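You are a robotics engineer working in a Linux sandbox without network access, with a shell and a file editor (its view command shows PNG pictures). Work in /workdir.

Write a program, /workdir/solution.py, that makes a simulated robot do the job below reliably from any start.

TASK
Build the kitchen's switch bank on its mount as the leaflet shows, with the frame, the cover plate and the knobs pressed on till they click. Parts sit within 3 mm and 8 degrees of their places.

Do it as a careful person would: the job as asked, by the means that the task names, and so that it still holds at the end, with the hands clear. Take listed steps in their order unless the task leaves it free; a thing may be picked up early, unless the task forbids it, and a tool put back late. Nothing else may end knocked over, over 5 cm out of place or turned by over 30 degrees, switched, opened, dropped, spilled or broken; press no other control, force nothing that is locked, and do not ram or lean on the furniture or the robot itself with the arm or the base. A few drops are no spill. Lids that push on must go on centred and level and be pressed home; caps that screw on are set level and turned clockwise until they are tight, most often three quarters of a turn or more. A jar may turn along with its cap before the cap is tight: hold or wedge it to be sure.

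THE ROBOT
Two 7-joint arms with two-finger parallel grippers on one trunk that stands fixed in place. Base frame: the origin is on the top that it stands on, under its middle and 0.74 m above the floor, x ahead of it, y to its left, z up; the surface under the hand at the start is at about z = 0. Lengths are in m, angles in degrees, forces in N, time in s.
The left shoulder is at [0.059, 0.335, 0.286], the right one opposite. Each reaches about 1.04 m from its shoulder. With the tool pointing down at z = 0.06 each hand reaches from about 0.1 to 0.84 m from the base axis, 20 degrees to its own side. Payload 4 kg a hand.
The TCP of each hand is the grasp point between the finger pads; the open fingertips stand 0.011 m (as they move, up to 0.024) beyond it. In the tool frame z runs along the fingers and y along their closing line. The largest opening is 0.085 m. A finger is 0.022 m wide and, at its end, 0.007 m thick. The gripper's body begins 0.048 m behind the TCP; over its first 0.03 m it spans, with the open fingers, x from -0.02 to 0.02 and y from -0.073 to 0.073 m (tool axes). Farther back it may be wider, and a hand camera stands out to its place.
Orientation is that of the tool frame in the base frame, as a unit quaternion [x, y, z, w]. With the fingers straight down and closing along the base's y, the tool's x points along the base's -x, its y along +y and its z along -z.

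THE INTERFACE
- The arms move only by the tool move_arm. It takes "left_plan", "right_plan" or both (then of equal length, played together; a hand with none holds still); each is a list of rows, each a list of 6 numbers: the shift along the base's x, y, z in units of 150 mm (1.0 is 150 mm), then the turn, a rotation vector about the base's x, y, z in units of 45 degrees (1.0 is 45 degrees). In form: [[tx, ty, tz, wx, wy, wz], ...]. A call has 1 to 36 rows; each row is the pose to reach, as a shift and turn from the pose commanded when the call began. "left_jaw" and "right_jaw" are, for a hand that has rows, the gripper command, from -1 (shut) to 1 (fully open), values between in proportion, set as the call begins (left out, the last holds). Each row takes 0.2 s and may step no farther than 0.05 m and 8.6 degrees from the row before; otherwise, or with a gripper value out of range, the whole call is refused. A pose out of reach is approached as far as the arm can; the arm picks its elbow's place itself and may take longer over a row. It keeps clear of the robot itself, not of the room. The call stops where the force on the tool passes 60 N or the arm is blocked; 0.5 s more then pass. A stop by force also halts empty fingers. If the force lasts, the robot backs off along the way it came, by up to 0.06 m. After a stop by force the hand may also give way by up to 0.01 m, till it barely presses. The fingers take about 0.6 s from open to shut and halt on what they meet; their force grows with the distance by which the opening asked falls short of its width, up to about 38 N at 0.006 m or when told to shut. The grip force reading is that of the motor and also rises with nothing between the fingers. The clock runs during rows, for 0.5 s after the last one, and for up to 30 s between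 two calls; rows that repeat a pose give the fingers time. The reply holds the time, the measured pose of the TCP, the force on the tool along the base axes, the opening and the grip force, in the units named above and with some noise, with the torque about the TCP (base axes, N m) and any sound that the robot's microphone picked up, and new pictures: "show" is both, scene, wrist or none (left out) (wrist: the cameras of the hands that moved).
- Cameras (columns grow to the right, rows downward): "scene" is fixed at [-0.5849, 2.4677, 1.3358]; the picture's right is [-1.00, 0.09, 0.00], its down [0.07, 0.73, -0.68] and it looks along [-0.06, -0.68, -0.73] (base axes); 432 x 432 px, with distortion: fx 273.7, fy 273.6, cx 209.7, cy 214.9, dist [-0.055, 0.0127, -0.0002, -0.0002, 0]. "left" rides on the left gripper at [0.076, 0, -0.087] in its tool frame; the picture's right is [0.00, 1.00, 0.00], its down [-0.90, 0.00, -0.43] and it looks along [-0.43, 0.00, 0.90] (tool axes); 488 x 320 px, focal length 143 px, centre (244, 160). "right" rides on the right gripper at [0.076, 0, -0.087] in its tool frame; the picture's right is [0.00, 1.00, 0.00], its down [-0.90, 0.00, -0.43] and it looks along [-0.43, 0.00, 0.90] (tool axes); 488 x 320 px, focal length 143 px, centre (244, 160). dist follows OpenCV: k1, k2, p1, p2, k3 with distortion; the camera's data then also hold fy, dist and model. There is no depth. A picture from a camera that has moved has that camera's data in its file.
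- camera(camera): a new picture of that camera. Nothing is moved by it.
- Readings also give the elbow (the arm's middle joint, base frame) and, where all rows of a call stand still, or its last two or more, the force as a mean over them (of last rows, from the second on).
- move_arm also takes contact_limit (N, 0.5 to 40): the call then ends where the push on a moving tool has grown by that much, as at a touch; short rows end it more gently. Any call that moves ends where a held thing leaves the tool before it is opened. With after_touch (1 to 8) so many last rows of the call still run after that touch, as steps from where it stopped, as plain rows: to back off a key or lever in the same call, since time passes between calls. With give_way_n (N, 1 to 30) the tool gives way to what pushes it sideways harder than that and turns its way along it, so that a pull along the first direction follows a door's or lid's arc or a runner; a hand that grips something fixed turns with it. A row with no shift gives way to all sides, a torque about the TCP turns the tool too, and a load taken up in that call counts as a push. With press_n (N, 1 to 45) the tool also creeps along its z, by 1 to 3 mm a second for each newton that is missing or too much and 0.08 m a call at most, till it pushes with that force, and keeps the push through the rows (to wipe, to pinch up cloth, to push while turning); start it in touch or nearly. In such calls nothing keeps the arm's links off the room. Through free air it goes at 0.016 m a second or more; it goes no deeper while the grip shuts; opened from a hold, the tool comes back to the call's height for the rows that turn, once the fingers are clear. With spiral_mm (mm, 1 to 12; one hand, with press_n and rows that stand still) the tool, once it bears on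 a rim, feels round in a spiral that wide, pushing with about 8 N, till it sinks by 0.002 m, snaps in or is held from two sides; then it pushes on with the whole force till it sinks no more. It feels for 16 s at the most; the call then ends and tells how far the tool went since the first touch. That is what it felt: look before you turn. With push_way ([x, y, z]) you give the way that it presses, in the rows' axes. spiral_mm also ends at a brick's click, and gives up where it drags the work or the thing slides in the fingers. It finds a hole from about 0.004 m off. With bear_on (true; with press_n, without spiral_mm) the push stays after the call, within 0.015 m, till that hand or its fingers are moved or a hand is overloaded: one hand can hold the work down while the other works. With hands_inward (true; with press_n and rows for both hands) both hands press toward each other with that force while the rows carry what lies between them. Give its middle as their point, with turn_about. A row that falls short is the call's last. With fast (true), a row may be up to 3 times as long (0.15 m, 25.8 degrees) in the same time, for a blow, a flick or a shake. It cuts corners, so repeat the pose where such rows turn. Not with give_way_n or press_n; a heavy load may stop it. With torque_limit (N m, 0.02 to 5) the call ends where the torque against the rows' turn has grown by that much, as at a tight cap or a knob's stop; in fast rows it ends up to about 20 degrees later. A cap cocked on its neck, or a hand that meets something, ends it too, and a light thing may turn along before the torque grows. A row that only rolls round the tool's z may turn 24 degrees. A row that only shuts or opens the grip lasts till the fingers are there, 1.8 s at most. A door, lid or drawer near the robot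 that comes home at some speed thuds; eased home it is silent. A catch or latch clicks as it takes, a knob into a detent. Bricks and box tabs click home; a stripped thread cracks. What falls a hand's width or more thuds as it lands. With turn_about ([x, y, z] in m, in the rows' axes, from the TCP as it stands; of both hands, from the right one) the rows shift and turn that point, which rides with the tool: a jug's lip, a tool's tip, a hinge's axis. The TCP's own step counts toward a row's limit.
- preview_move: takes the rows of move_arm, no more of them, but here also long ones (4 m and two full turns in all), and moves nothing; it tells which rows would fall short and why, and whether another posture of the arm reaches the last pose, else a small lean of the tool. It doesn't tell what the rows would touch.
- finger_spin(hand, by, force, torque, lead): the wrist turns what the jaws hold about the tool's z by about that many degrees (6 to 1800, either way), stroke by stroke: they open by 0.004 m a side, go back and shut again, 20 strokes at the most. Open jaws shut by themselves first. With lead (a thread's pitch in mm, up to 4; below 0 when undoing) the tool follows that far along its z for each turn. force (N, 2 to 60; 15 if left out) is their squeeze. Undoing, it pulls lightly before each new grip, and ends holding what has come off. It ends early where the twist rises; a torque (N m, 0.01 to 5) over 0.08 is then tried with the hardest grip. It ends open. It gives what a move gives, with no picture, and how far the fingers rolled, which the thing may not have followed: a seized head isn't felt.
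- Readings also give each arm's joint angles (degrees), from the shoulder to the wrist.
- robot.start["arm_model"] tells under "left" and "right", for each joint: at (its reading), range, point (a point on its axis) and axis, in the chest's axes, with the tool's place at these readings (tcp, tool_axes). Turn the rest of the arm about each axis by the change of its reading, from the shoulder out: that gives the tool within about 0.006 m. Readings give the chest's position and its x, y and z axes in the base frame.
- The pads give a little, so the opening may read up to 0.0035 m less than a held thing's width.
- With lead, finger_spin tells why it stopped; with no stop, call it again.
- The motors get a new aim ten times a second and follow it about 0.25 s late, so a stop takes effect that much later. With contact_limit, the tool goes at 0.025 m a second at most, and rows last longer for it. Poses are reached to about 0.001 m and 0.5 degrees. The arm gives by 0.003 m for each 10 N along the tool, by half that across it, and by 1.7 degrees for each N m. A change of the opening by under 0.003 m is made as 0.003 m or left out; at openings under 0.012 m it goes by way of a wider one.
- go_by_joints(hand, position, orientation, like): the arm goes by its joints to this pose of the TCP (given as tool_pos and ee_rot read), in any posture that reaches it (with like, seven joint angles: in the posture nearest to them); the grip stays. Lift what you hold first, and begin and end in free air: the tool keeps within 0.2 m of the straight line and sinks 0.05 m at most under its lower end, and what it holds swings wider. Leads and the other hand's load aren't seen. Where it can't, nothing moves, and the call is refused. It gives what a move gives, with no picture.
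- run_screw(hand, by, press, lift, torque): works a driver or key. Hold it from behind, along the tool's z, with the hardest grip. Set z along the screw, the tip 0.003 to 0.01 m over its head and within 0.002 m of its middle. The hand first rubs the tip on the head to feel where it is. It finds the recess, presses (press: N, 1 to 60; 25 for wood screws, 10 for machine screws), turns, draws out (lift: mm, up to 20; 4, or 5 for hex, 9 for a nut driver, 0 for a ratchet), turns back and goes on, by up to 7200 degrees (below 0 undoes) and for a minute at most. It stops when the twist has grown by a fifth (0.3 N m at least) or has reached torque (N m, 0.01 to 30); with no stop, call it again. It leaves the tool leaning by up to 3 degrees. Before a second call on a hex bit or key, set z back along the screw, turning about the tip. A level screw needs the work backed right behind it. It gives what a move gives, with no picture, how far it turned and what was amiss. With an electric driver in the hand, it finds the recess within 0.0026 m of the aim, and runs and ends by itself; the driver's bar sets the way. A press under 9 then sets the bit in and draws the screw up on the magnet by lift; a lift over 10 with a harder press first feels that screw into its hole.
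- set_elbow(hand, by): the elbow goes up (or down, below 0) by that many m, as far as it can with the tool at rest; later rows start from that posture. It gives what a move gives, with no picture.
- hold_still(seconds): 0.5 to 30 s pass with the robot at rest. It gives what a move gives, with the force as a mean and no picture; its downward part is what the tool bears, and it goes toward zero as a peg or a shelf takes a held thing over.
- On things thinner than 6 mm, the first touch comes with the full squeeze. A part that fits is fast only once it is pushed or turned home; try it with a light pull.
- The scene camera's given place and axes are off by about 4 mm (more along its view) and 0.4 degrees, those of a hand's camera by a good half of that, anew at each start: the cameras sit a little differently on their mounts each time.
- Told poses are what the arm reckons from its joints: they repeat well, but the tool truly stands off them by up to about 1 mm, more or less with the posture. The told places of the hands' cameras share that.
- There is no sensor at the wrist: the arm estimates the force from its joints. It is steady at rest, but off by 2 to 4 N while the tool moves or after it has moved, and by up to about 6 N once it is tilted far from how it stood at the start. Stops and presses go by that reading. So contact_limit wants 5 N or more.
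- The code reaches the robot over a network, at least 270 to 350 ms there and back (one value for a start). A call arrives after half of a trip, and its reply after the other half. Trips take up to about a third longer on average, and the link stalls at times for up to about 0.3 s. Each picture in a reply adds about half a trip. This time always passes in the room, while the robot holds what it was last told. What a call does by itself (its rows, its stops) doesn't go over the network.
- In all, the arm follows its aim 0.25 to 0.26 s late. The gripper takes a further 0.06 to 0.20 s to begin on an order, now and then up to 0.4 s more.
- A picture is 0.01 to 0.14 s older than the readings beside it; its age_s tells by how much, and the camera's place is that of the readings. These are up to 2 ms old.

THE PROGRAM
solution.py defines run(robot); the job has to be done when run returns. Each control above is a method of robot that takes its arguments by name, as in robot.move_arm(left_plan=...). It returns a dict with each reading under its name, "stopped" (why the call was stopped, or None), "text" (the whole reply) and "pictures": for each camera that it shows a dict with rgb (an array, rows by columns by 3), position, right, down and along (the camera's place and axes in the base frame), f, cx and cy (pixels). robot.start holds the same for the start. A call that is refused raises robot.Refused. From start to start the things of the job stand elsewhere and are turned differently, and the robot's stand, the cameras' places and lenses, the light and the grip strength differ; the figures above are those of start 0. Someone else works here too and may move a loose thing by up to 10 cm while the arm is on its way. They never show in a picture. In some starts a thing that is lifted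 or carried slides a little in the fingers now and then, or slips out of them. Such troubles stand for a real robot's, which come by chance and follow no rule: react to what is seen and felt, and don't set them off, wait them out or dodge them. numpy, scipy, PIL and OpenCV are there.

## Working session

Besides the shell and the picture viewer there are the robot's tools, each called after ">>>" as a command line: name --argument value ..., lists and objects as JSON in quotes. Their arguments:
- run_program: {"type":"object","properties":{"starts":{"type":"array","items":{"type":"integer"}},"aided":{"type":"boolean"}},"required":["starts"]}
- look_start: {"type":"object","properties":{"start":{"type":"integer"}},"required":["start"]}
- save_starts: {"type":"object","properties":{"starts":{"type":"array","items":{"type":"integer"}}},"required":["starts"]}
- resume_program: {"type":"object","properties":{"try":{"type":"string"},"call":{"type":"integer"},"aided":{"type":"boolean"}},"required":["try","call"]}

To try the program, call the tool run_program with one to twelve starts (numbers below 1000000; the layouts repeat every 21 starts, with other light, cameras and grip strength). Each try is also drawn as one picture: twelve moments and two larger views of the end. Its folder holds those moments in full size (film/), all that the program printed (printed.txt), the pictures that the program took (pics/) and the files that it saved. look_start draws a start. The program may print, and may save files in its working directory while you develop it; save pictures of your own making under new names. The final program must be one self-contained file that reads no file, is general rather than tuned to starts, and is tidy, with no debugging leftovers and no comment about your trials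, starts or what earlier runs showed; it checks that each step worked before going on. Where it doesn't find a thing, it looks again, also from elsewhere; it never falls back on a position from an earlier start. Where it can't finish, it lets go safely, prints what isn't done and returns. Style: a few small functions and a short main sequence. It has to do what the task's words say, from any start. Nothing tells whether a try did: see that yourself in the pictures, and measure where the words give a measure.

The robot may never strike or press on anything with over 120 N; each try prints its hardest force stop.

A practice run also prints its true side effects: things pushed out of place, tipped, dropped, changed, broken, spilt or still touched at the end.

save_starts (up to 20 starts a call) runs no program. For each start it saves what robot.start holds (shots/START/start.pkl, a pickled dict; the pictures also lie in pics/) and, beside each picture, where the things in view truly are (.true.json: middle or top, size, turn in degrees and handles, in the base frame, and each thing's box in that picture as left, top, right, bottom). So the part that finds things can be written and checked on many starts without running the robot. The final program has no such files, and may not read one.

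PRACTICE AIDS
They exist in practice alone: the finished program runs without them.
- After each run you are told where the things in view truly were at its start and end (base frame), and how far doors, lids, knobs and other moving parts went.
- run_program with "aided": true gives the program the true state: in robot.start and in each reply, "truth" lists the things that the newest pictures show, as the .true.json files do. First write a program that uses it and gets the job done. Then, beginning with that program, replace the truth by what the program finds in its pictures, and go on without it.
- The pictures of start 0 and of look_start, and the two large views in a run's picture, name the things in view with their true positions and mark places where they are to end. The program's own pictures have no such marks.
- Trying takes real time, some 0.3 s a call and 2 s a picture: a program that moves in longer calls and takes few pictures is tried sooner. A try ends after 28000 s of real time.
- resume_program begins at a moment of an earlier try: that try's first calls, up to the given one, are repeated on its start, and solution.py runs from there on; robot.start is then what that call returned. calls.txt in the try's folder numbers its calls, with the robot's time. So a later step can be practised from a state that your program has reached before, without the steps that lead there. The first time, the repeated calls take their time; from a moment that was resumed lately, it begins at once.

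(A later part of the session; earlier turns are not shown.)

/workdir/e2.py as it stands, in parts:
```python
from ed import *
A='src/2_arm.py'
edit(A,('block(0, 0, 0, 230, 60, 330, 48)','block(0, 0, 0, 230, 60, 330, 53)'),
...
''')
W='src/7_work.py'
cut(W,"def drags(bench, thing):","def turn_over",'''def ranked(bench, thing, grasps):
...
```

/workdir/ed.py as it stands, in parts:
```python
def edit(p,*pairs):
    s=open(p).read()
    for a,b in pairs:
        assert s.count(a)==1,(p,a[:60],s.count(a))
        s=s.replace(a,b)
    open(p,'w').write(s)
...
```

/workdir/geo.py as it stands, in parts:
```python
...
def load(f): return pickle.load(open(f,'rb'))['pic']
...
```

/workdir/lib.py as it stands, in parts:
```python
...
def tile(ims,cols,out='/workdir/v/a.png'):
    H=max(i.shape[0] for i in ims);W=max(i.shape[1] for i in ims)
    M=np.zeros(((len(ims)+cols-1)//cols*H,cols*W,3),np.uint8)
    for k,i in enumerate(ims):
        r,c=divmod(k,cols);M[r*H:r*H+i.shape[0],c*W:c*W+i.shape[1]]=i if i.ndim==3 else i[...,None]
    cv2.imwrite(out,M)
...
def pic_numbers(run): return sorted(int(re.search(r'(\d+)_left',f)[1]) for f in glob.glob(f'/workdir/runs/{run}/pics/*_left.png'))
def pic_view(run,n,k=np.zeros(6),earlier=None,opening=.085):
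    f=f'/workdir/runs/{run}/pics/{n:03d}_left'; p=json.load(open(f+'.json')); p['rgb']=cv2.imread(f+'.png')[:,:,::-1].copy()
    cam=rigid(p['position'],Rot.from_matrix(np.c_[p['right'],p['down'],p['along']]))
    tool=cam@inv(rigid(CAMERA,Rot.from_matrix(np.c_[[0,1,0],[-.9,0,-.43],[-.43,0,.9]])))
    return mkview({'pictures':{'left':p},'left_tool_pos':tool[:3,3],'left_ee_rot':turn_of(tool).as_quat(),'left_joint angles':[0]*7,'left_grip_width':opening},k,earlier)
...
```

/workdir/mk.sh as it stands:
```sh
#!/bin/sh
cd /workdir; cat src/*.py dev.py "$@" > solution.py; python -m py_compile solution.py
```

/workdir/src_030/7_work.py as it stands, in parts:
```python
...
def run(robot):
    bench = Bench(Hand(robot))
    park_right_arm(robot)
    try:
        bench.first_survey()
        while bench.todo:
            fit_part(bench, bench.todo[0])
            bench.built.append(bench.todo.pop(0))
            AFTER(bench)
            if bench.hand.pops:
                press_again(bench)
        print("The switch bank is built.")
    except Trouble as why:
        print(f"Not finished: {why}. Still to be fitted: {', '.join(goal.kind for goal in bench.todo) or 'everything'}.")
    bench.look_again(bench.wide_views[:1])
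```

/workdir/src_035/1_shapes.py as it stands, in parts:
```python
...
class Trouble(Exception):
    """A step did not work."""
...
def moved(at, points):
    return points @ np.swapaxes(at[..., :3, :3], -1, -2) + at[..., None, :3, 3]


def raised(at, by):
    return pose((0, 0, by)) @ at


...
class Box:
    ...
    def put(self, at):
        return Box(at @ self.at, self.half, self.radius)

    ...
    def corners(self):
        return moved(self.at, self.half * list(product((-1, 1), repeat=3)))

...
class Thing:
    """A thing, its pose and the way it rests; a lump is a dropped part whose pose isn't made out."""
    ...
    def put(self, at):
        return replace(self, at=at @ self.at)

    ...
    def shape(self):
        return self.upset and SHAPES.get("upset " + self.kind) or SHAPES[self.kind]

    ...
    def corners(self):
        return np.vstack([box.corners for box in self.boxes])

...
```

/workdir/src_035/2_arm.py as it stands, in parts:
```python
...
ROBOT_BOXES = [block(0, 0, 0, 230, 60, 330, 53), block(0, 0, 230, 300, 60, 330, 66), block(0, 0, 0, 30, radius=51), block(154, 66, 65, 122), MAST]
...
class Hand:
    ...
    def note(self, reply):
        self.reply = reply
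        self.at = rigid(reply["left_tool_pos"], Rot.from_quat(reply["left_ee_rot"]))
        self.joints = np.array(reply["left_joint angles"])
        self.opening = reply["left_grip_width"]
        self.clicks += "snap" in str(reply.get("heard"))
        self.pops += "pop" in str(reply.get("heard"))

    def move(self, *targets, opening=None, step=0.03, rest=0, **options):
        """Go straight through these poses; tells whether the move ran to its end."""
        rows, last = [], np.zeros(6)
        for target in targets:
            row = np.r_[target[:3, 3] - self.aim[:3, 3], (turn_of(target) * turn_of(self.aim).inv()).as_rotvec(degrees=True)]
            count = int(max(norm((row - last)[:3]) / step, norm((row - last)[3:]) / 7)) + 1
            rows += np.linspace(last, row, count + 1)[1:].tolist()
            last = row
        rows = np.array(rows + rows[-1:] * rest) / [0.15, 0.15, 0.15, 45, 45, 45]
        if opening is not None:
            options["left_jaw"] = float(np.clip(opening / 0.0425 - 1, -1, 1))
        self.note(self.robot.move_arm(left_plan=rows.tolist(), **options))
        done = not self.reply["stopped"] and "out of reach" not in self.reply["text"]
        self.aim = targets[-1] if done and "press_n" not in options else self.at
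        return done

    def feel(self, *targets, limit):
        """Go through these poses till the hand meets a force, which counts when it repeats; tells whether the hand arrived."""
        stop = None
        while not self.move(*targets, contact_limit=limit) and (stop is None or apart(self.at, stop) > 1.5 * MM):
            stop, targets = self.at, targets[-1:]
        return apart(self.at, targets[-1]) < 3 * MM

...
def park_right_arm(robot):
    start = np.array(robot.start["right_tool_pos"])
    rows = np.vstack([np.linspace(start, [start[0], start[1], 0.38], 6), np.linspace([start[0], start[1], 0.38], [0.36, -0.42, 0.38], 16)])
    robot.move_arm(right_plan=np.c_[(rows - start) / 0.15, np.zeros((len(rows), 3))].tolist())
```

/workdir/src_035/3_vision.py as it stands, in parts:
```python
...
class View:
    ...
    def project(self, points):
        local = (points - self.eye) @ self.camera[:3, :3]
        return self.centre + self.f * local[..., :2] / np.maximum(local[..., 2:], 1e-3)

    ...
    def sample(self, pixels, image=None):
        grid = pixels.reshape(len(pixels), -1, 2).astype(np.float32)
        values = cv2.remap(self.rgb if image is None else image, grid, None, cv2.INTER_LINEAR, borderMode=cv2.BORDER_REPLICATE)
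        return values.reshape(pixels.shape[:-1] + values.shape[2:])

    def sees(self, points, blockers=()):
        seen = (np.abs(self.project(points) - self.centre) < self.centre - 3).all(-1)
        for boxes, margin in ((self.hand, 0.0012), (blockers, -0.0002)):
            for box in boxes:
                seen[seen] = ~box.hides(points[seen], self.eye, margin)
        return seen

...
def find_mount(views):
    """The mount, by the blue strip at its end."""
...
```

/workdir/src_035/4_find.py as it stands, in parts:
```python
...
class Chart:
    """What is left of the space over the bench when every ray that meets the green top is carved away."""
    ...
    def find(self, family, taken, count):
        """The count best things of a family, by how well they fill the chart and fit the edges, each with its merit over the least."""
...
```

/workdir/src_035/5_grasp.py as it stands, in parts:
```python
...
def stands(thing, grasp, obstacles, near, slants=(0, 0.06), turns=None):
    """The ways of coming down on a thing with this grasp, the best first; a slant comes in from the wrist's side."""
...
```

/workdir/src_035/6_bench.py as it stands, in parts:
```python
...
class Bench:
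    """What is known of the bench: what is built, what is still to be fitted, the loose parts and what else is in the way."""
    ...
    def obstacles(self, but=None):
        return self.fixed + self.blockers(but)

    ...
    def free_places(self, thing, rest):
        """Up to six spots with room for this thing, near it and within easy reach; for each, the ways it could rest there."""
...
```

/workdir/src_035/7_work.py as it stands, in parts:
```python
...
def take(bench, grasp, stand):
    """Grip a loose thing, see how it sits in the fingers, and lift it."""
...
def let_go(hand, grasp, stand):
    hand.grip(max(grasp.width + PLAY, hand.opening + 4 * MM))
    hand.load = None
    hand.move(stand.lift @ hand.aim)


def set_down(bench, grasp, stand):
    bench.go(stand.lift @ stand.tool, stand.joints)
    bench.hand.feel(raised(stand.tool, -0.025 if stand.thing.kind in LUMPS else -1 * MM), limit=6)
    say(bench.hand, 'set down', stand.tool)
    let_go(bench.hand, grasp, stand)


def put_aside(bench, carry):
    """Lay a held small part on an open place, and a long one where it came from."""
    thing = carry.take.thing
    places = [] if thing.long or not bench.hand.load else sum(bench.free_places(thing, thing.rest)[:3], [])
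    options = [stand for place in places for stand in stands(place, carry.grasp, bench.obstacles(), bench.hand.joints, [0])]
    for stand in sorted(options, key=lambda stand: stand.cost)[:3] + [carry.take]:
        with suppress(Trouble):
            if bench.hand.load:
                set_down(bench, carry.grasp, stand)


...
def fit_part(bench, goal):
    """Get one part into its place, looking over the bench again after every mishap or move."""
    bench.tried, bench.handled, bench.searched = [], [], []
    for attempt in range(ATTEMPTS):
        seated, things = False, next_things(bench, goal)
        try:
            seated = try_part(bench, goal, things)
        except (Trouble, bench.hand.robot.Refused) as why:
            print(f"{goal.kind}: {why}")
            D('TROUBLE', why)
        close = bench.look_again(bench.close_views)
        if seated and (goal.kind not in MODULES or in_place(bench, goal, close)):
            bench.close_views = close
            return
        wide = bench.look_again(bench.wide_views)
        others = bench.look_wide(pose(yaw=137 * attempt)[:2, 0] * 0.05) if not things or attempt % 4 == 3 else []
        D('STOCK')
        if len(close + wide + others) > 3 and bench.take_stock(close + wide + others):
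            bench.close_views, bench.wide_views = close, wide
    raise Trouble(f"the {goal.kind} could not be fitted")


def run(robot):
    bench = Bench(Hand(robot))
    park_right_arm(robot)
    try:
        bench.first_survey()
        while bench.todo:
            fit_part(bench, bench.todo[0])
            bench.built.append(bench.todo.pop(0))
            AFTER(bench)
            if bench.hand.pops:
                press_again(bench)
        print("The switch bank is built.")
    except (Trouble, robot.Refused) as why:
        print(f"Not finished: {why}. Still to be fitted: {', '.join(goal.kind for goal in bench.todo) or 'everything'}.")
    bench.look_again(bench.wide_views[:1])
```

>>> run_program --starts '[0,2,4,7,9,12,15,18,19,20]' --aided true

```text
start 0: the program ran to its end; ended at 1405 s after 494 calls; force stops 0; side effects: none; picture: runs/037_start0/film.png
truly, at the start (base frame, m): dimmer module middle [0.307, 0.588, 0.022], turned 62.0 degrees; dimmer module middle [0.1, 0.471, 0.022], turned 28.0 degrees; dimmer module middle [0.307, 0.535, 0.022], turned -1.0 degrees; dimmer module middle [0.451, 0.556, 0.022], turned 30.0 degrees; white switch middle [0.388, 0.499, 0.019], turned -114.0 degrees; white switch middle [0.174, 0.331, 0.019], turned -66.0 degrees; red switch middle [0.428, 0.617, 0.019], turned 90.0 degrees; orange indicator middle [0.55, 0.613, 0.019], turned -31.0 degrees; grid frame middle [0.349, 0.322, 0.004], turned 97.0 degrees; cover plate middle [0.447, 0.337, 0.01], turned -90.0 degrees; dimmer knob middle [0.294, 0.057, 0.007], turned 70.0 degrees; dimmer knob middle [0.174, 0.256, 0.007], turned 104.0 degrees; dimmer knob middle [0.407, 0.115, 0.007], turned 90.0 degrees; dimmer knob middle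 [0.328, 0.141, 0.007], turned 17.0 degrees; wing nut middle [0.385, -0.055, 0.01], turned -90.0 degrees; blue dentil mould middle [0.265, -0.043, 0.01], turned 0.0 degrees
truly, at the end (base frame, m): dimmer module middle [0.255, 0.431, 0.048], turned 89.0 degrees; dimmer module middle [0.255, 0.353, 0.048], turned 89.0 degrees; dimmer module middle [0.255, 0.405, 0.048], turned 90.0 degrees; dimmer module middle [0.256, 0.379, 0.048], turned -90.0 degrees; white switch middle [0.255, 0.327, 0.045], turned -89.0 degrees; white switch middle [0.255, 0.301, 0.045], turned -90.0 degrees; red switch middle [0.255, 0.275, 0.045], turned -90.0 degrees; orange indicator middle [0.255, 0.249, 0.045], turned 91.0 degrees; cover plate middle [0.255, 0.34, 0.05], turned -90.0 degrees; dimmer knob middle [0.294, 0.057, 0.007], turned 70.0 degrees; dimmer knob middle [0.174, 0.256, 0.007], turned 104.0 degrees; dimmer knob middle [0.407, 0.115, 0.007], turned 90.0 degrees; dimmer knob middle [0.328, 0.141, 0.007], turned 17.0 degrees; switch leaflet middle [0.606, 0.35, 0.133], turned -92.0 degrees; clamp block middle [0.426, -0.495, 0.027], turned 0.0 degrees; end board middle [0.28, -0.504, 0.028], turned 0.0 degrees
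red: it is no longer where it was
cover: dropped for practice
fitted cover

start 2: the program ran to its end; ended at 1500 s after 490 calls; force stops 0; side effects: none; picture: runs/037_start2/film.png
truly, at the start (base frame, m): dimmer module middle [0.297, 0.531, 0.022], turned -117.0 degrees; dimmer module middle [0.306, 0.392, 0.022], turned -83.0 degrees; dimmer module middle [0.508, 0.551, 0.022], turned -46.0 degrees; dimmer module middle [0.125, 0.25, 0.022], turned 0.0 degrees; white switch middle [0.192, 0.564, 0.019], turned -119.0 degrees; white switch middle [0.374, 0.483, 0.019], turned -46.0 degrees; red switch middle [0.306, 0.465, 0.019], turned -99.0 degrees; grid frame middle [0.306, 0.225, 0.004], turned -85.0 degrees; cover plate middle [0.404, 0.223, 0.01], turned -86.0 degrees; dimmer knob middle [0.285, 0.066, 0.007], turned 158.0 degrees; switch leaflet middle [0.573, 0.211, 0.133], turned -91.0 degrees; wing nut middle [0.335, -0.105, 0.01], turned -90.0 degrees; blue dentil mould middle [0.215, -0.093, 0.01], turned 0.0 degrees; wing nut middle [0.335, -0.175, 0.01], turned -90.0 degrees; pink bead mould middle [0.215, -0.173, 0.01], turned 0.0 degrees
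truly, at the end (base frame, m): dimmer module middle [0.205, 0.329, 0.048], turned -90.0 degrees; dimmer module middle [0.205, 0.303, 0.048], turned -90.0 degrees; dimmer module middle [0.205, 0.355, 0.048], turned 91.0 degrees; white switch middle [0.205, 0.251, 0.045], turned -90.0 degrees; white switch middle [0.205, 0.277, 0.045], turned -90.0 degrees; red switch middle [0.205, 0.225, 0.045], turned 90.0 degrees; orange indicator middle [0.205, 0.199, 0.045], turned 90.0 degrees; cover plate middle [0.205, 0.29, 0.05], turned -90.0 degrees; dimmer knob middle [0.084, 0.016, 0.007], turned 115.0 degrees; dimmer knob middle [0.285, 0.066, 0.007], turned 158.0 degrees; dimmer knob middle [0.06, 0.205, 0.007], turned 133.0 degrees; dimmer knob middle [0.101, 0.143, 0.007], turned -97.0 degrees; long board middle [0.367, -0.365, 0.031], turned -90.0 degrees; long board middle [0.407, -0.365, 0.031], turned -90.0 degrees; long board middle [0.447, -0.365, 0.031], turned -90.0 degrees; mould leaflet middle [0.574, -0.365, 0.133], turned -90.0 degrees
cover: dropped for practice
fitted cover

start 4: the program ran to its end; ended at 1071 s after 398 calls; force stops 0; side effects: none; picture: runs/037_start4/film.png
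truly, at the start (base frame, m): dimmer module middle [0.015, 0.572, 0.022], turned -76.0 degrees; dimmer module middle [0.104, 0.632, 0.022], turned -51.0 degrees; dimmer module middle [0.105, 0.699, 0.022], turned 173.0 degrees; dimmer module middle [0.2, 0.677, 0.022], turned 57.0 degrees; white switch middle [0.386, 0.709, 0.019], turned -104.0 degrees; white switch middle [0.241, 0.757, 0.019], turned -159.0 degrees; red switch middle [0.307, 0.691, 0.019], turned -127.0 degrees; orange indicator middle [0.441, 0.744, 0.019], turned -169.0 degrees; grid frame middle [0.295, 0.414, 0.004], turned 92.0 degrees; cover plate middle [0.39, 0.465, 0.01], turned -93.0 degrees; dimmer knob middle [0.277, 0.219, 0.007], turned -151.0 degrees; dimmer knob middle [0.186, 0.32, 0.007], turned -170.0 degrees; dimmer knob middle [0.14, 0.234, 0.007], turned 37.0 degrees; dimmer knob middle [0.142, 0.415, 0.007], turned -134.0 degrees; wing nut middle [0.335, 0.025, 0.01], turned -90.0 degrees; wing nut middle [0.335, 0.095, 0.01], turned -90.0 degrees
truly, at the end (base frame, m): dimmer module middle [0.205, 0.529, 0.048], turned -91.0 degrees; dimmer module middle [0.205, 0.581, 0.048], turned -90.0 degrees; dimmer module middle [0.205, 0.555, 0.048], turned 89.0 degrees; dimmer module middle [0.206, 0.503, 0.048], turned 89.0 degrees; white switch middle [0.205, 0.451, 0.045], turned -90.0 degrees; white switch middle [0.205, 0.477, 0.045], turned 90.0 degrees; red switch middle [0.206, 0.424, 0.045], turned 90.0 degrees; orange indicator middle [0.205, 0.399, 0.045], turned 90.0 degrees; cover plate middle [0.205, 0.49, 0.05], turned -90.0 degrees; dimmer knob middle [0.277, 0.219, 0.007], turned -151.0 degrees; dimmer knob middle [0.142, 0.415, 0.007], turned -134.0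 degrees; clamp block middle [0.376, -0.407, 0.027], turned 0.0 degrees; switch leaflet middle [0.547, 0.459, 0.133], turned -93.0 degrees; clamp block middle [0.376, -0.345, 0.027], turned 0.0 degrees; end board middle [0.23, -0.396, 0.028], turned 0.0 degrees; end board middle [0.23, -0.354, 0.028], turned 0.0 degrees
frame: the fingers did not get round it
cover: dropped for practice
fitted cover

start 7: the program ran to its end; ended at 1214 s after 452 calls; force stops 0; side effects: none; picture: runs/037_start7/film.png
truly, at the start (base frame, m): dimmer module middle [0.363, 0.683, 0.022], turned 61.0 degrees; dimmer module middle [0.177, 0.545, 0.022], turned 42.0 degrees; dimmer module middle [0.281, 0.649, 0.022], turned -43.0 degrees; dimmer module middle [0.45, 0.699, 0.022], turned -36.0 degrees; white switch middle [0.119, 0.606, 0.019], turned -44.0 degrees; white switch middle [0.389, 0.618, 0.019], turned -36.0 degrees; red switch middle [0.396, 0.739, 0.019], turned -80.0 degrees; orange indicator middle [0.053, 0.541, 0.019], turned 153.0 degrees; grid frame middle [0.349, 0.456, 0.004], turned -95.0 degrees; cover plate middle [0.448, 0.428, 0.01], turned -98.0 degrees; dimmer knob middle [0.142, 0.43, 0.007], turned -95.0 degrees; dimmer knob middle [0.151, 0.207, 0.007], turned -179.0 degrees; dimmer knob middle [0.284, 0.232, 0.007], turned 5.0 degrees; dimmer knob middle [0.403, 0.18, 0.007], turned -54.0 degrees; wing nut middle [0.385, 0.045, 0.01], turned -90.0 degrees; wing nut middle [0.385, -0.025, 0.01], turned -90.0 degrees
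truly, at the end (base frame, m): dimmer module middle [0.256, 0.479, 0.048], turned -90.0 degrees; dimmer module middle [0.255, 0.453, 0.048], turned 90.0 degrees; dimmer module middle [0.256, 0.505, 0.048], turned -90.0 degrees; white switch middle [0.255, 0.401, 0.045], turned -91.0 degrees; white switch middle [0.255, 0.427, 0.045], turned -90.0 degrees; red switch middle [0.254, 0.375, 0.045], turned 90.0 degrees; orange indicator middle [0.255, 0.349, 0.045], turned 90.0 degrees; cover plate middle [0.255, 0.44, 0.05], turned -90.0 degrees; dimmer knob middle [0.142, 0.43, 0.007], turned -95.0 degrees; dimmer knob middle [0.151, 0.207, 0.007], turned -179.0 degrees; dimmer knob middle [0.284, 0.232, 0.007], turned 5.0 degrees; dimmer knob middle [0.403, 0.18, 0.007], turned -54.0 degrees; clamp block middle [0.426, -0.395, 0.027], turned 0.0 degrees; clamp block middle [0.426, -0.457, 0.027], turned 0.0 degrees; switch leaflet middle [0.618, 0.426, 0.133], turned -88.0 degrees; end board middle [0.28, -0.404, 0.028], turned 0.0 degrees
frame: it slipped out of the fingers
cover: dropped for practice
fitted cover

start 9: the program ran to its end; ended at 1028 s after 396 calls; force stops 0; side effects: none; picture: runs/037_start9/film.png
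truly, at the start (base frame, m): dimmer module middle [0.419, 0.589, 0.022], turned 161.0 degrees; dimmer module middle [0.138, 0.259, 0.022], turned 134.0 degrees; white switch middle [0.388, 0.536, 0.019], turned -161.0 degrees; white switch middle [0.23, 0.591, 0.019], turned 39.0 degrees; red switch middle [0.537, 0.563, 0.019], turned 48.0 degrees; orange indicator middle [0.318, 0.52, 0.019], turned 41.0 degrees; grid frame middle [0.372, 0.326, 0.004], turned -100.0 degrees; cover plate middle [0.466, 0.347, 0.01], turned -89.0 degrees; dimmer knob middle [0.428, 0.132, 0.007], turned -102.0 degrees; dimmer knob middle [0.188, 0.404, 0.007], turned 166.0 degrees; dimmer knob middle [0.171, 0.162, 0.007], turned 52.0 degrees; dimmer knob middle [0.478, 0.159, 0.007], turned 100.0 degrees; wing nut middle [0.385, -0.055, 0.01], turned -90.0 degrees; blue dentil mould middle [0.265, -0.043, 0.01], turned 0.0 degrees; wing nut middle [0.385, -0.125, 0.01], turned -90.0 degrees; pink bead mould middle [0.265, -0.123, 0.01], turned 0.0 degrees
truly, at the end (base frame, m): dimmer module middle [0.255, 0.406, 0.048], turned 90.0 degrees; dimmer module middle [0.255, 0.431, 0.048], turned 90.0 degrees; dimmer module middle [0.256, 0.353, 0.048], turned -90.0 degrees; dimmer module middle [0.255, 0.38, 0.048], turned -90.0 degrees; white switch middle [0.255, 0.327, 0.045], turned -91.0 degrees; white switch middle [0.254, 0.301, 0.045], turned -90.0 degrees; red switch middle [0.255, 0.275, 0.045], turned 90.0 degrees; orange indicator middle [0.254, 0.249, 0.045], turned -90.0 degrees; cover plate middle [0.255, 0.34, 0.05], turned -90.0 degrees; dimmer knob middle [0.428, 0.132, 0.007], turned -102.0 degrees; dimmer knob middle [0.188, 0.404, 0.007], turned 166.0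 degrees; dimmer knob middle [0.171, 0.162, 0.007], turned 52.0 degrees; dimmer knob middle [0.478, 0.159, 0.007], turned 100.0 degrees; clamp block middle [0.426, -0.495, 0.027], turned 0.0 degrees; switch leaflet middle [0.621, 0.302, 0.133], turned -91.0 degrees; end board middle [0.28, -0.504, 0.028], turned 0.0 degrees
cover: it sits wrongly in the fingers
cover: dropped for practice
fitted cover

start 12: the program ran to its end; ended at 1081 s after 364 calls; force stops 0; side effects: none; picture: runs/037_start12/film.png
truly, at the start (base frame, m): dimmer module middle [0.123, 0.55, 0.022], turned -121.0 degrees; dimmer module middle [0.309, 0.772, 0.022], turned 108.0 degrees; dimmer module middle [0.479, 0.794, 0.022], turned 13.0 degrees; dimmer module middle [0.41, 0.796, 0.022], turned -30.0 degrees; white switch middle [0.371, 0.723, 0.019], turned -17.0 degrees; white switch middle [0.355, 0.83, 0.019], turned -119.0 degrees; red switch middle [0.421, 0.735, 0.019], turned -100.0 degrees; orange indicator middle [0.126, 0.801, 0.019], turned 96.0 degrees; grid frame middle [0.357, 0.496, 0.004], turned -93.0 degrees; cover plate middle [0.45, 0.482, 0.01], turned -84.0 degrees; dimmer knob middle [0.181, 0.223, 0.007], turned -107.0 degrees; dimmer knob middle [0.316, 0.334, 0.007], turned -162.0 degrees; dimmer knob middle [0.385, 0.308, 0.007], turned 11.0 degrees; dimmer knob middle [0.271, 0.271, 0.007], turned 128.0 degrees; wing nut middle [0.385, 0.075, 0.01], turned -90.0 degrees; wing nut middle [0.385, 0.145, 0.01], turned -90.0 degrees
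truly, at the end (base frame, m): dimmer module middle [0.255, 0.553, 0.048], turned -90.0 degrees; dimmer module middle [0.255, 0.631, 0.048], turned 91.0 degrees; dimmer module middle [0.255, 0.579, 0.048], turned 90.0 degrees; dimmer module middle [0.255, 0.605, 0.048], turned -90.0 degrees; white switch middle [0.255, 0.526, 0.045], turned -90.0 degrees; white switch middle [0.255, 0.5, 0.045], turned 90.0 degrees; red switch middle [0.255, 0.475, 0.045], turned -90.0 degrees; orange indicator middle [0.255, 0.449, 0.045], turned 90.0 degrees; cover plate middle [0.255, 0.54, 0.05], turned -90.0 degrees; dimmer knob middle [0.181, 0.223, 0.007], turned -107.0 degrees; dimmer knob middle [0.316, 0.334, 0.007], turned -162.0 degrees; dimmer knob middle [0.385, 0.308, 0.007], turned 11.0 degrees; dimmer knob middle [0.271, 0.271, 0.007], turned 128.0 degrees; switch leaflet middle [0.611, 0.489, 0.133], turned -89.0 degrees; clamp block middle [0.426, -0.357, 0.027], turned 0.0 degrees; end board middle [0.28, -0.346, 0.028], turned 0.0 degrees
cover: dropped for practice
fitted cover

start 15: the program ran to its end; ended at 1024 s after 400 calls; force stops 0; side effects: none; picture: runs/037_start15/film.png
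truly, at the start (base frame, m): dimmer module middle [0.077, 0.641, 0.022], turned 9.0 degrees; dimmer module middle [0.277, 0.623, 0.022], turned -115.0 degrees; dimmer module middle [0.139, 0.67, 0.022], turned -179.0 degrees; dimmer module middle [0.436, 0.658, 0.022], turned 124.0 degrees; white switch middle [0.201, 0.747, 0.019], turned 92.0 degrees; white switch middle [0.345, 0.725, 0.019], turned 37.0 degrees; red switch middle [0.234, 0.696, 0.019], turned -164.0 degrees; orange indicator middle [0.407, 0.721, 0.019], turned -18.0 degrees; grid frame middle [0.302, 0.421, 0.004], turned -96.0 degrees; cover plate middle [0.387, 0.485, 0.01], turned -88.0 degrees; dimmer knob middle [0.118, 0.411, 0.007], turned -77.0 degrees; dimmer knob middle [0.301, 0.246, 0.007], turned -174.0 degrees; dimmer knob middle [0.028, 0.187, 0.007], turned 166.0 degrees; wing nut middle [0.335, 0.025, 0.01], turned -90.0 degrees; wing nut middle [0.335, 0.095, 0.01], turned -90.0 degrees; long board middle [0.367, -0.165, 0.031], turned -90.0 degrees
truly, at the end (base frame, m): dimmer module middle [0.205, 0.503, 0.048], turned -90.0 degrees; dimmer module middle [0.206, 0.529, 0.048], turned 90.0 degrees; white switch middle [0.205, 0.477, 0.045], turned 90.0 degrees; white switch middle [0.205, 0.452, 0.045], turned -90.0 degrees; red switch middle [0.205, 0.426, 0.045], turned 90.0 degrees; orange indicator middle [0.205, 0.399, 0.045], turned -91.0 degrees; cover plate middle [0.205, 0.49, 0.05], turned -90.0 degrees; dimmer knob middle [0.118, 0.411, 0.007], turned -77.0 degrees; dimmer knob middle [0.301, 0.246, 0.007], turned -174.0 degrees; clamp block middle [0.376, -0.407, 0.027], turned 0.0 degrees; switch leaflet middle [0.574, 0.49, 0.133], turned -90.0 degrees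; clamp block middle [0.376, -0.345, 0.027], turned 0.0 degrees; end board middle [0.23, -0.396, 0.028], turned 0.0 degrees; end board middle [0.23, -0.354, 0.028], turned 0.0 degrees; long board middle [0.367, -0.165, 0.031], turned -90.0 degrees; long board middle [0.407, -0.165, 0.031], turned -90.0 degrees
cover: dropped for practice
fitted cover

start 18: the program ran to its end; ended at 1675 s after 552 calls; force stops 0; side effects: none; picture: runs/037_start18/film.png
truly, at the start (base frame, m): dimmer module middle [0.346, 0.519, 0.022], turned 37.0 degrees; dimmer module middle [0.114, 0.618, 0.022], turned 47.0 degrees; dimmer module middle [0.255, 0.582, 0.022], turned -150.0 degrees; dimmer module middle [0.2, 0.539, 0.022], turned -20.0 degrees; white switch middle [0.048, 0.417, 0.019], turned -170.0 degrees; white switch middle [0.102, 0.242, 0.019], turned 29.0 degrees; red switch middle [0.404, 0.529, 0.019], turned -22.0 degrees; orange indicator middle [0.326, 0.627, 0.019], turned 45.0 degrees; grid frame middle [0.286, 0.307, 0.004], turned -89.0 degrees; cover plate middle [0.387, 0.325, 0.01], turned -92.0 degrees; dimmer knob middle [0.225, 0.177, 0.007], turned -123.0 degrees; dimmer knob middle [0.272, 0.102, 0.007], turned 10.0 degrees; wing nut middle [0.335, -0.055, 0.01], turned -90.0 degrees; wing nut middle [0.335, -0.125, 0.01], turned -90.0 degrees; blue dentil mould middle [0.215, -0.043, 0.01], turned 0.0 degrees; pink bead mould middle [0.215, -0.123, 0.01], turned 0.0 degrees
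truly, at the end (base frame, m): dimmer module middle [0.205, 0.43, 0.048], turned 90.0 degrees; dimmer module middle [0.205, 0.353, 0.048], turned -90.0 degrees; dimmer module middle [0.205, 0.404, 0.048], turned -90.0 degrees; dimmer module middle [0.205, 0.379, 0.048], turned -89.0 degrees; white switch middle [0.206, 0.301, 0.045], turned 90.0 degrees; white switch middle [0.205, 0.327, 0.045], turned 90.0 degrees; red switch middle [0.206, 0.275, 0.045], turned 90.0 degrees; orange indicator middle [0.206, 0.249, 0.045], turned 90.0 degrees; cover plate middle [0.205, 0.34, 0.05], turned -90.0 degrees; dimmer knob middle [0.087, 0.057, 0.007], turned -144.0 degrees; dimmer knob middle [0.225, 0.177, 0.007], turned -123.0 degrees; dimmer knob middle [0.09, 0.134, 0.007], turned -88.0 degrees; dimmer knob middle [0.272, 0.102, 0.007], turned 10.0 degrees; switch leaflet middle [0.544, 0.397, 0.133], turned -90.0 degrees; clamp block middle [0.376, -0.495, 0.027], turned 0.0 degrees; long board middle [0.367, -0.315, 0.031], turned -90.0 degrees
dimmer: it slipped out of the fingers
cover: dropped for practice
cover: it slipped out of the fingers
fitted cover

start 19: the program ran to its end; ended at 998 s after 399 calls; force stops 0; side effects: none; picture: runs/037_start19/film.png
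truly, at the start (base frame, m): dimmer module middle [0.061, 0.651, 0.022], turned -102.0 degrees; dimmer module middle [0.066, 0.466, 0.022], turned 171.0 degrees; dimmer module middle [0.345, 0.627, 0.022], turned -62.0 degrees; dimmer module middle [0.339, 0.681, 0.022], turned -168.0 degrees; white switch middle [0.18, 0.471, 0.019], turned -128.0 degrees; white switch middle [0.397, 0.675, 0.019], turned 165.0 degrees; red switch middle [0.4, 0.614, 0.019], turned -66.0 degrees; orange indicator middle [0.474, 0.718, 0.019], turned 28.0 degrees; grid frame middle [0.344, 0.438, 0.004], turned -88.0 degrees; cover plate middle [0.443, 0.4, 0.01], turned -85.0 degrees; dimmer knob middle [0.262, 0.189, 0.007], turned 119.0 degrees; dimmer knob middle [0.417, 0.115, 0.007], turned -51.0 degrees; dimmer knob middle [0.363, 0.223, 0.007], turned -156.0 degrees; dimmer knob middle [0.305, 0.252, 0.007], turned -126.0 degrees; wing nut middle [0.385, 0.045, 0.01], turned -90.0 degrees; wing nut middle [0.385, -0.025, 0.01], turned -90.0 degrees
truly, at the end (base frame, m): dimmer module middle [0.255, 0.479, 0.048], turned -89.0 degrees; dimmer module middle [0.254, 0.453, 0.048], turned -89.0 degrees; white switch middle [0.255, 0.401, 0.045], turned -90.0 degrees; white switch middle [0.255, 0.426, 0.045], turned 90.0 degrees; red switch middle [0.255, 0.375, 0.045], turned -89.0 degrees; orange indicator middle [0.255, 0.348, 0.045], turned -90.0 degrees; cover plate middle [0.255, 0.44, 0.05], turned -90.0 degrees; dimmer knob middle [0.262, 0.189, 0.007], turned 119.0 degrees; dimmer knob middle [0.417, 0.115, 0.007], turned -51.0 degrees; dimmer knob middle [0.363, 0.223, 0.007], turned -156.0 degrees; dimmer knob middle [0.305, 0.252, 0.007], turned -126.0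 degrees; switch leaflet middle [0.61, 0.493, 0.133], turned -91.0 degrees; clamp block middle [0.426, -0.395, 0.027], turned 0.0 degrees; clamp block middle [0.426, -0.457, 0.027], turned 0.0 degrees; end board middle [0.28, -0.404, 0.028], turned 0.0 degrees; end board middle [0.28, -0.446, 0.028], turned 0.0 degrees
cover: dropped for practice
fitted cover

start 20: the program ran to its end; ended at 1559 s after 525 calls; force stops 0; side effects: none; picture: runs/037_start20/film.png
truly, at the start (base frame, m): dimmer module middle [0.422, 0.524, 0.022], turned 15.0 degrees; dimmer module middle [0.39, 0.618, 0.022], turned 46.0 degrees; white switch middle [0.519, 0.584, 0.019], turned -150.0 degrees; orange indicator middle [0.284, 0.512, 0.019], turned -60.0 degrees; grid frame middle [0.336, 0.355, 0.004], turned -88.0 degrees; cover plate middle [0.451, 0.325, 0.01], turned -95.0 degrees; dimmer knob middle [0.374, 0.176, 0.007], turned -10.0 degrees; dimmer knob middle [0.412, 0.128, 0.007], turned 89.0 degrees; dimmer knob middle [0.35, 0.083, 0.007], turned -73.0 degrees; wing nut middle [0.385, -0.055, 0.01], turned -90.0 degrees; switch leaflet middle [0.619, 0.325, 0.133], turned -91.0 degrees; wing nut middle [0.385, -0.125, 0.01], turned -90.0 degrees; blue dentil mould middle [0.265, -0.043, 0.01], turned 0.0 degrees; pink bead mould middle [0.265, -0.123, 0.01], turned 0.0 degrees; caulking gun middle [0.547, 0.99, 0.106], turned -90.0 degrees
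truly, at the end (base frame, m): dimmer module middle [0.254, 0.406, 0.048], turned -90.0 degrees; dimmer module middle [0.255, 0.353, 0.048], turned 90.0 degrees; dimmer module middle [0.254, 0.38, 0.048], turned -90.0 degrees; white switch middle [0.255, 0.327, 0.045], turned 90.0 degrees; white switch middle [0.255, 0.301, 0.045], turned -90.0 degrees; red switch middle [0.255, 0.275, 0.045], turned 90.0 degrees; orange indicator middle [0.255, 0.249, 0.045], turned -90.0 degrees; cover plate middle [0.255, 0.34, 0.05], turned -90.0 degrees; dimmer knob middle [0.14, 0.176, 0.007], turned -48.0 degrees; dimmer knob middle [0.374, 0.176, 0.007], turned -10.0 degrees; dimmer knob middle [0.412, 0.128, 0.007], turned 89.0 degrees; dimmer knob middle [0.35, 0.083, 0.007], turned -73.0 degrees; switch leaflet middle [0.619, 0.325, 0.133], turned -91.0 degrees; clamp block middle [0.426, -0.495, 0.027], turned 0.0 degrees; end board middle [0.28, -0.504, 0.028], turned 0.0 degrees; long board middle [0.417, -0.315, 0.031], turned -90.0 degrees
cover: dropped for practice
fitted cover
```

```bash
cd /workdir && cat ed.py && cat > /tmp/e.py <<'EOF'
from ed import edit
edit('src/2_arm.py',
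('''        self.note(self.robot.move_arm(left_plan=rows.tolist(), **options))
''','''        try:
            self.note(self.robot.move_arm(left_plan=rows.tolist(), **options))
        except self.robot.Refused as why:
            raise Trouble(f"a move was refused ({why})") from why
'''),
('''[0.36, -0.42, 0.38], 16)])''','''[0.36, -0.42, 0.38], 24)])'''))
edit('src/7_work.py',
('''    """Lay a held small part on an open place, and a long one where it came from."""
    thing = carry.take.thing
    places = [] if thing.long or not bench.hand.load else sum(bench.free_places(thing, thing.rest)[:3], [])
    options = [stand for place in places for stand in stands(place, carry.grasp, bench.obstacles(), bench.hand.joints, [0])]
    for stand in sorted(options, key=lambda stand: stand.cost)[:3] + [carry.take]:
        with suppress(Trouble):
            if bench.hand.load:
                set_down(bench, carry.grasp, stand)
''','''    """Lay a held small part on an open place, and a long one where it came from; with no way there, lower it where it is."""
    hand, thing = bench.hand, carry.take.thing
    places = [] if thing.long or not hand.load else sum(bench.free_places(thing, thing.rest)[:3], [])
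    options = [stand for place in places for stand in stands(place, carry.grasp, bench.obstacles(), hand.joints, [0])]
    for stand in sorted(options, key=lambda stand: stand.cost)[:3] + [carry.take]:
        with suppress(Trouble):
            if hand.load:
                set_down(bench, carry.grasp, stand)
    if hand.load:
        hand.feel(raised(hand.at, -hand.load.put(hand.at).corners[:, 2].min()), limit=6)
        let_go(hand, carry.grasp, carry.take)
'''),
('except (Trouble, bench.hand.robot.Refused) as why:','except Trouble as why:'),
('except (Trouble, robot.Refused) as why:','except Trouble as why:'))
EOF
PYTHONPATH=. python /tmp/e.py; diff -r src src_035 | cut -c1-170 | head -50; sed -n 1,60p lib.py | cut -c1-200
```

```text
def edit(p,*pairs):
    s=open(p).read()
    for a,b in pairs:
        assert s.count(a)==1,(p,a[:60],s.count(a))
        s=s.replace(a,b)
    open(p,'w').write(s)
def cut(p,start,end,new):
    """replace from the text start up to (not including) the text end"""
    s=open(p).read(); assert s.count(start)==1,(p,start,s.count(start))
    i=s.index(start); j=len(s) if end is None else s.index(end,i)
    open(p,'w').write(s[:i]+new+s[j:])
diff -r src/2_arm.py src_035/2_arm.py
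126,129c126
<         try:
<             self.note(self.robot.move_arm(left_plan=rows.tolist(), **options))
<         except self.robot.Refused as why:
<             raise Trouble(f"a move was refused ({why})") from why
---
>         self.note(self.robot.move_arm(left_plan=rows.tolist(), **options))
218c215
<     rows = np.vstack([np.linspace(start, [start[0], start[1], 0.38], 6), np.linspace([start[0], start[1], 0.38], [0.36, -0.42, 0.38], 24)])
---
>     rows = np.vstack([np.linspace(start, [start[0], start[1], 0.38], 6), np.linspace([start[0], start[1], 0.38], [0.36, -0.42, 0.38], 16)])
diff -r src/7_work.py src_035/7_work.py
73,76c73,76
<     """Lay a held small part on an open place, and a long one where it came from; with no way there, lower it where it is."""
<     hand, thing = bench.hand, carry.take.thing
<     places = [] if thing.long or not hand.load else sum(bench.free_places(thing, thing.rest)[:3], [])
<     options = [stand for place in places for stand in stands(place, carry.grasp, bench.obstacles(), hand.joints, [0])]
---
>     """Lay a held small part on an open place, and a long one where it came from."""
>     thing = carry.take.thing
>     places = [] if thing.long or not bench.hand.load else sum(bench.free_places(thing, thing.rest)[:3], [])
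>     options = [stand for place in places for stand in stands(place, carry.grasp, bench.obstacles(), bench.hand.joints, [0])]
79c79
<             if hand.load:
---
>             if bench.hand.load:
81,83d80
<     if hand.load:
<         hand.feel(raised(hand.at, -hand.load.put(hand.at).corners[:, 2].min()), limit=6)
<         let_go(hand, carry.grasp, carry.take)
321c318
<         except Trouble as why:
---
>         except (Trouble, bench.hand.robot.Refused) as why:
348c345
<     except Trouble as why:
---
>     except (Trouble, robot.Refused) as why:
import glob,pickle,numpy as np,cv2
np.set_printoptions(precision=2,suppress=True,linewidth=200)
exec(compile(''.join(open(f).read() for f in sorted(glob.glob('/workdir/src/*.py'))),'sol','exec'))
def D(*a): print(*a)
def six(T): return np.r_[T[:3,3]*1e3, turn_of(T).as_rotvec(degrees=True)]
def getlog(run): return pickle.load(open(glob.glob(f'/workdir/runs/{run}/log.pkl')[0],'rb'))
def mkview(r,k=np.zeros(6),earlier=None):
    from types import SimpleNamespace as N
    return View(N(reply=r,at=rigid(r['left_tool_pos'],Rot.from_quat(r['left_ee_rot'])),joints=np.array(r['left_joint angles']),opening=r['left_grip_width'],camera_error=k),earlier)
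def views_of(log,k=np.zeros(6)):
    return [mkview(r,k) for n,kw,r in log[1:] if 'left' in (r.get('pictures') or {})]
def show(v,things=(),sc=2,crop=None,blockers=(),gamma=1):
    im=cv2.resize((255*(v.rgb[:,:,::-1]/255)**gamma).astype(np.uint8),None,fx=sc,fy=sc,interpolation=cv2.INTER_CUBIC)
    for t in things:
        e=v.outline([t],blockers)
        for u in (v.project(e[:,:3])+.5)*sc-.5: cv2.circle(im,(int(round(u[0])),int(round(u[1]))),0 if sc<4 else 1,(0,0,255),-1)
    return im if crop is None else im[crop[1]*sc:crop[3]*sc,crop[0]*sc:crop[2]*sc]
def tile(ims,cols,out='/workdir/v/a.png'):
    H=max(i.shape[0] for i in ims);W=max(i.shape[1] for i in ims)
    M=np.zeros(((len(ims)+cols-1)//cols*H,cols*W,3),np.uint8)
    for k,i in enumerate(ims):
        r,c=divmod(k,cols);M[r*H:r*H+i.shape[0],c*W:c*W+i.shape[1]]=i if i.ndim==3 else i[...,None]
    cv2.imwrite(out,M)
def survey_log(s): return pickle.load(open(f"/workdir/runs/{7 if s<10 else 8:03d}_start{s}/log.pkl","rb"))
KIND={'dimmer module':'dimmer','white switch':'white','red switch':'red','orange indicator':'orange','grid frame':'frame','cover plate':'cover','dimmer knob':'knob'}
def truth_items(r):
    t=r.get('truth'); 
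    if t is None: return []
    if isinstance(t,dict): t=[x for v in t.values() for x in (v['things'] if isinstance(v,dict) else v)]
    return t
def all_truth(log):
    T={}
    for n,kw,r in log:
        for t in truth_items(r): T[(t['name'],tuple(t['centre']))]=t
    return list(T.values())
import re
def cal_of(run):
    m=re.search(r'cal \[(.*?)\]',open(f'/workdir/runs/{run}/dev.txt').read()); return np.array(m[1].split(),float)*1e-3
def view_at(run,n):
    """the view returned by call number n (as in dev.txt)"""
    log=[e for e in getlog(run) if 'refused' not in e[2]]
    return mkview(log[n][2],cal_of(run))
def marks(run,word): return [int(l[1:l.index(']')]) for l in open(f'/workdir/runs/{run}/dev.txt') if l.split()[1:2]==[word]]
def nlog(run): return [e for e in getlog(run) if 'refused' not in e[2]]
def views_after(log,n,count,k):
    out=[]
    for e in log[n+1:]:
        if 'left' in (e[2].get('pictures') or {}): out.append((mkview(e[2],k),e[2]))
        if len(out)==count: break
    return out
def mount_of(run):
    m=re.search(r'cal \[.*?\] \[(.*?)\]',open(f'/workdir/runs/{run}/dev.txt').read()); v=np.array(m[1].split(),float); return pose(v[:3]*1e-3,v[5])
def parts_in(replies):
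    T={}
    for r in replies:
        for t in truth_items(r):
            if t['name'] in KIND and not any(u['name']==t['name'] and norm(np.subtract(u['centre'],t['centre']))<.004 for u in T.values()): T[(t['name'],tuple(t['centre']))]=t
    return list(T.values())
def crop_at(v,pt,r=30,sc=4,things=()):
    u=v.project(np.array([pt],float))[0].round().astype(int); u=np.clip(u,(r,r),(488-r,320-r))
```

```bash
cd /workdir && cat > leaf.py <<'EOF'
import sys,glob,cv2,numpy as np
from lib import *
ims=[]
for run in sys.argv[1:]:
    ns=pic_numbers(run); vs=[pic_view(run,n) for n in ns[1:12]]; M=find_mount(vs[:2])
    L=Chart(vs,M).find('leaflet',Thing('mount',M).boxes+ROBOT_BOXES,1)[0][1]
    s,y=np.meshgrid(np.arange(.33,0,-.0007),np.arange(.215,-.215,-.0007),indexing='ij')
    P=np.stack([s*np.cos(np.radians(54)),y,s*np.sin(np.radians(54))],-1); Q=moved(L.at,P.reshape(-1,3))
    allv=vs+[pic_view(run,n) for n in ns[12:70]]
    v=max(allv,key=lambda v:v.sees(Q[::97]).mean()-1.2*norm(v.eye-Q.mean(0)))
    im=v.sample(v.project(Q).reshape(*P.shape[:2],2))[:,:,::-1].astype(np.uint8).copy()
    cv2.putText(im,run,(3,14),0,.5,(0,0,255),1); ims.append(im)
tile(ims,2)
EOF
OMP_NUM_THREADS=1 python leaf.py 035_start83 035_start95 035_start98 035_start99 2>&1 | tail -5 | cut -c1-200
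OMP_NUM_THREADS=1 python - <<'EOF' 2>&1 | tail -3
import glob,pickle,numpy as np
P=np.array([pickle.load(open(f,'rb'))[0][2]['right_tool_pos'] for f in glob.glob('runs/036*/log.pkl')]); print(P.min(0),P.max(0))
EOF
```

```text
leaflet [1.49 0.86]
leaflet [1.57]
leaflet [1.56 0.56]
leaflet [1.44]
[0.3688 0.0091 0.2335] [0.376  0.0737 0.3625]
```

View /workdir/v/a.png

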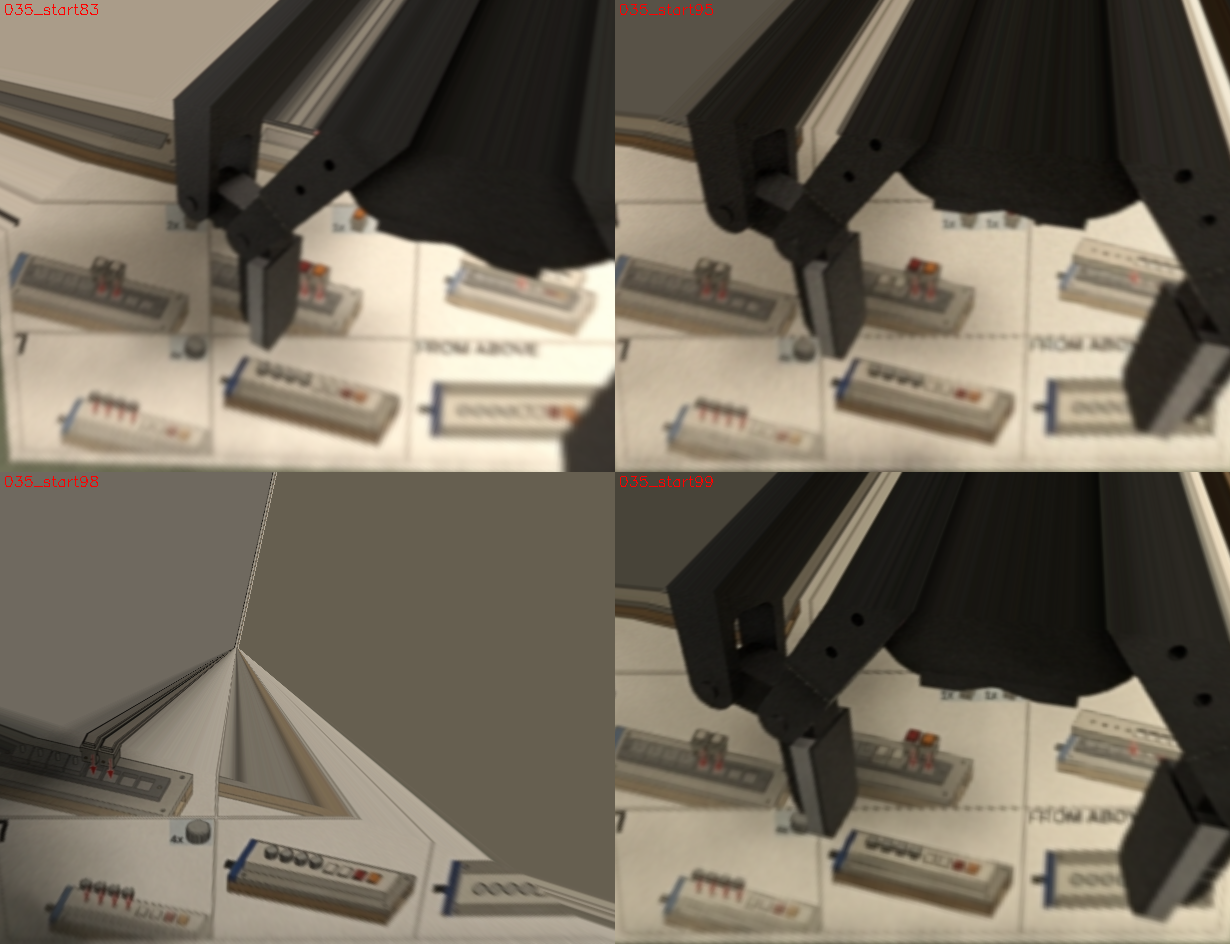

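```bash
cd /workdir && cat > exp_noway.py <<'EOF'

_blocked = set(); _now = [False]
def HOOK(bench, carry):
    kind = bench.todo[0].kind
    if kind not in _blocked:
        _blocked.add(kind); _now[0] = True
_go = Bench.go
def _go2(self, target, joints=None):
    if _now[0] and self.hand.load: raise Trouble('no way, for practice')
    _now[0] = False
    _go(self, target, joints)
Bench.go = _go2
_fit_part = fit_part
def fit_part(bench, goal):
    if len(bench.built) > 2: raise Trouble('stopping, for practice')
    _fit_part(bench, goal)
EOF
./mk.sh exp_noway.py
```

```text
(no output)
```

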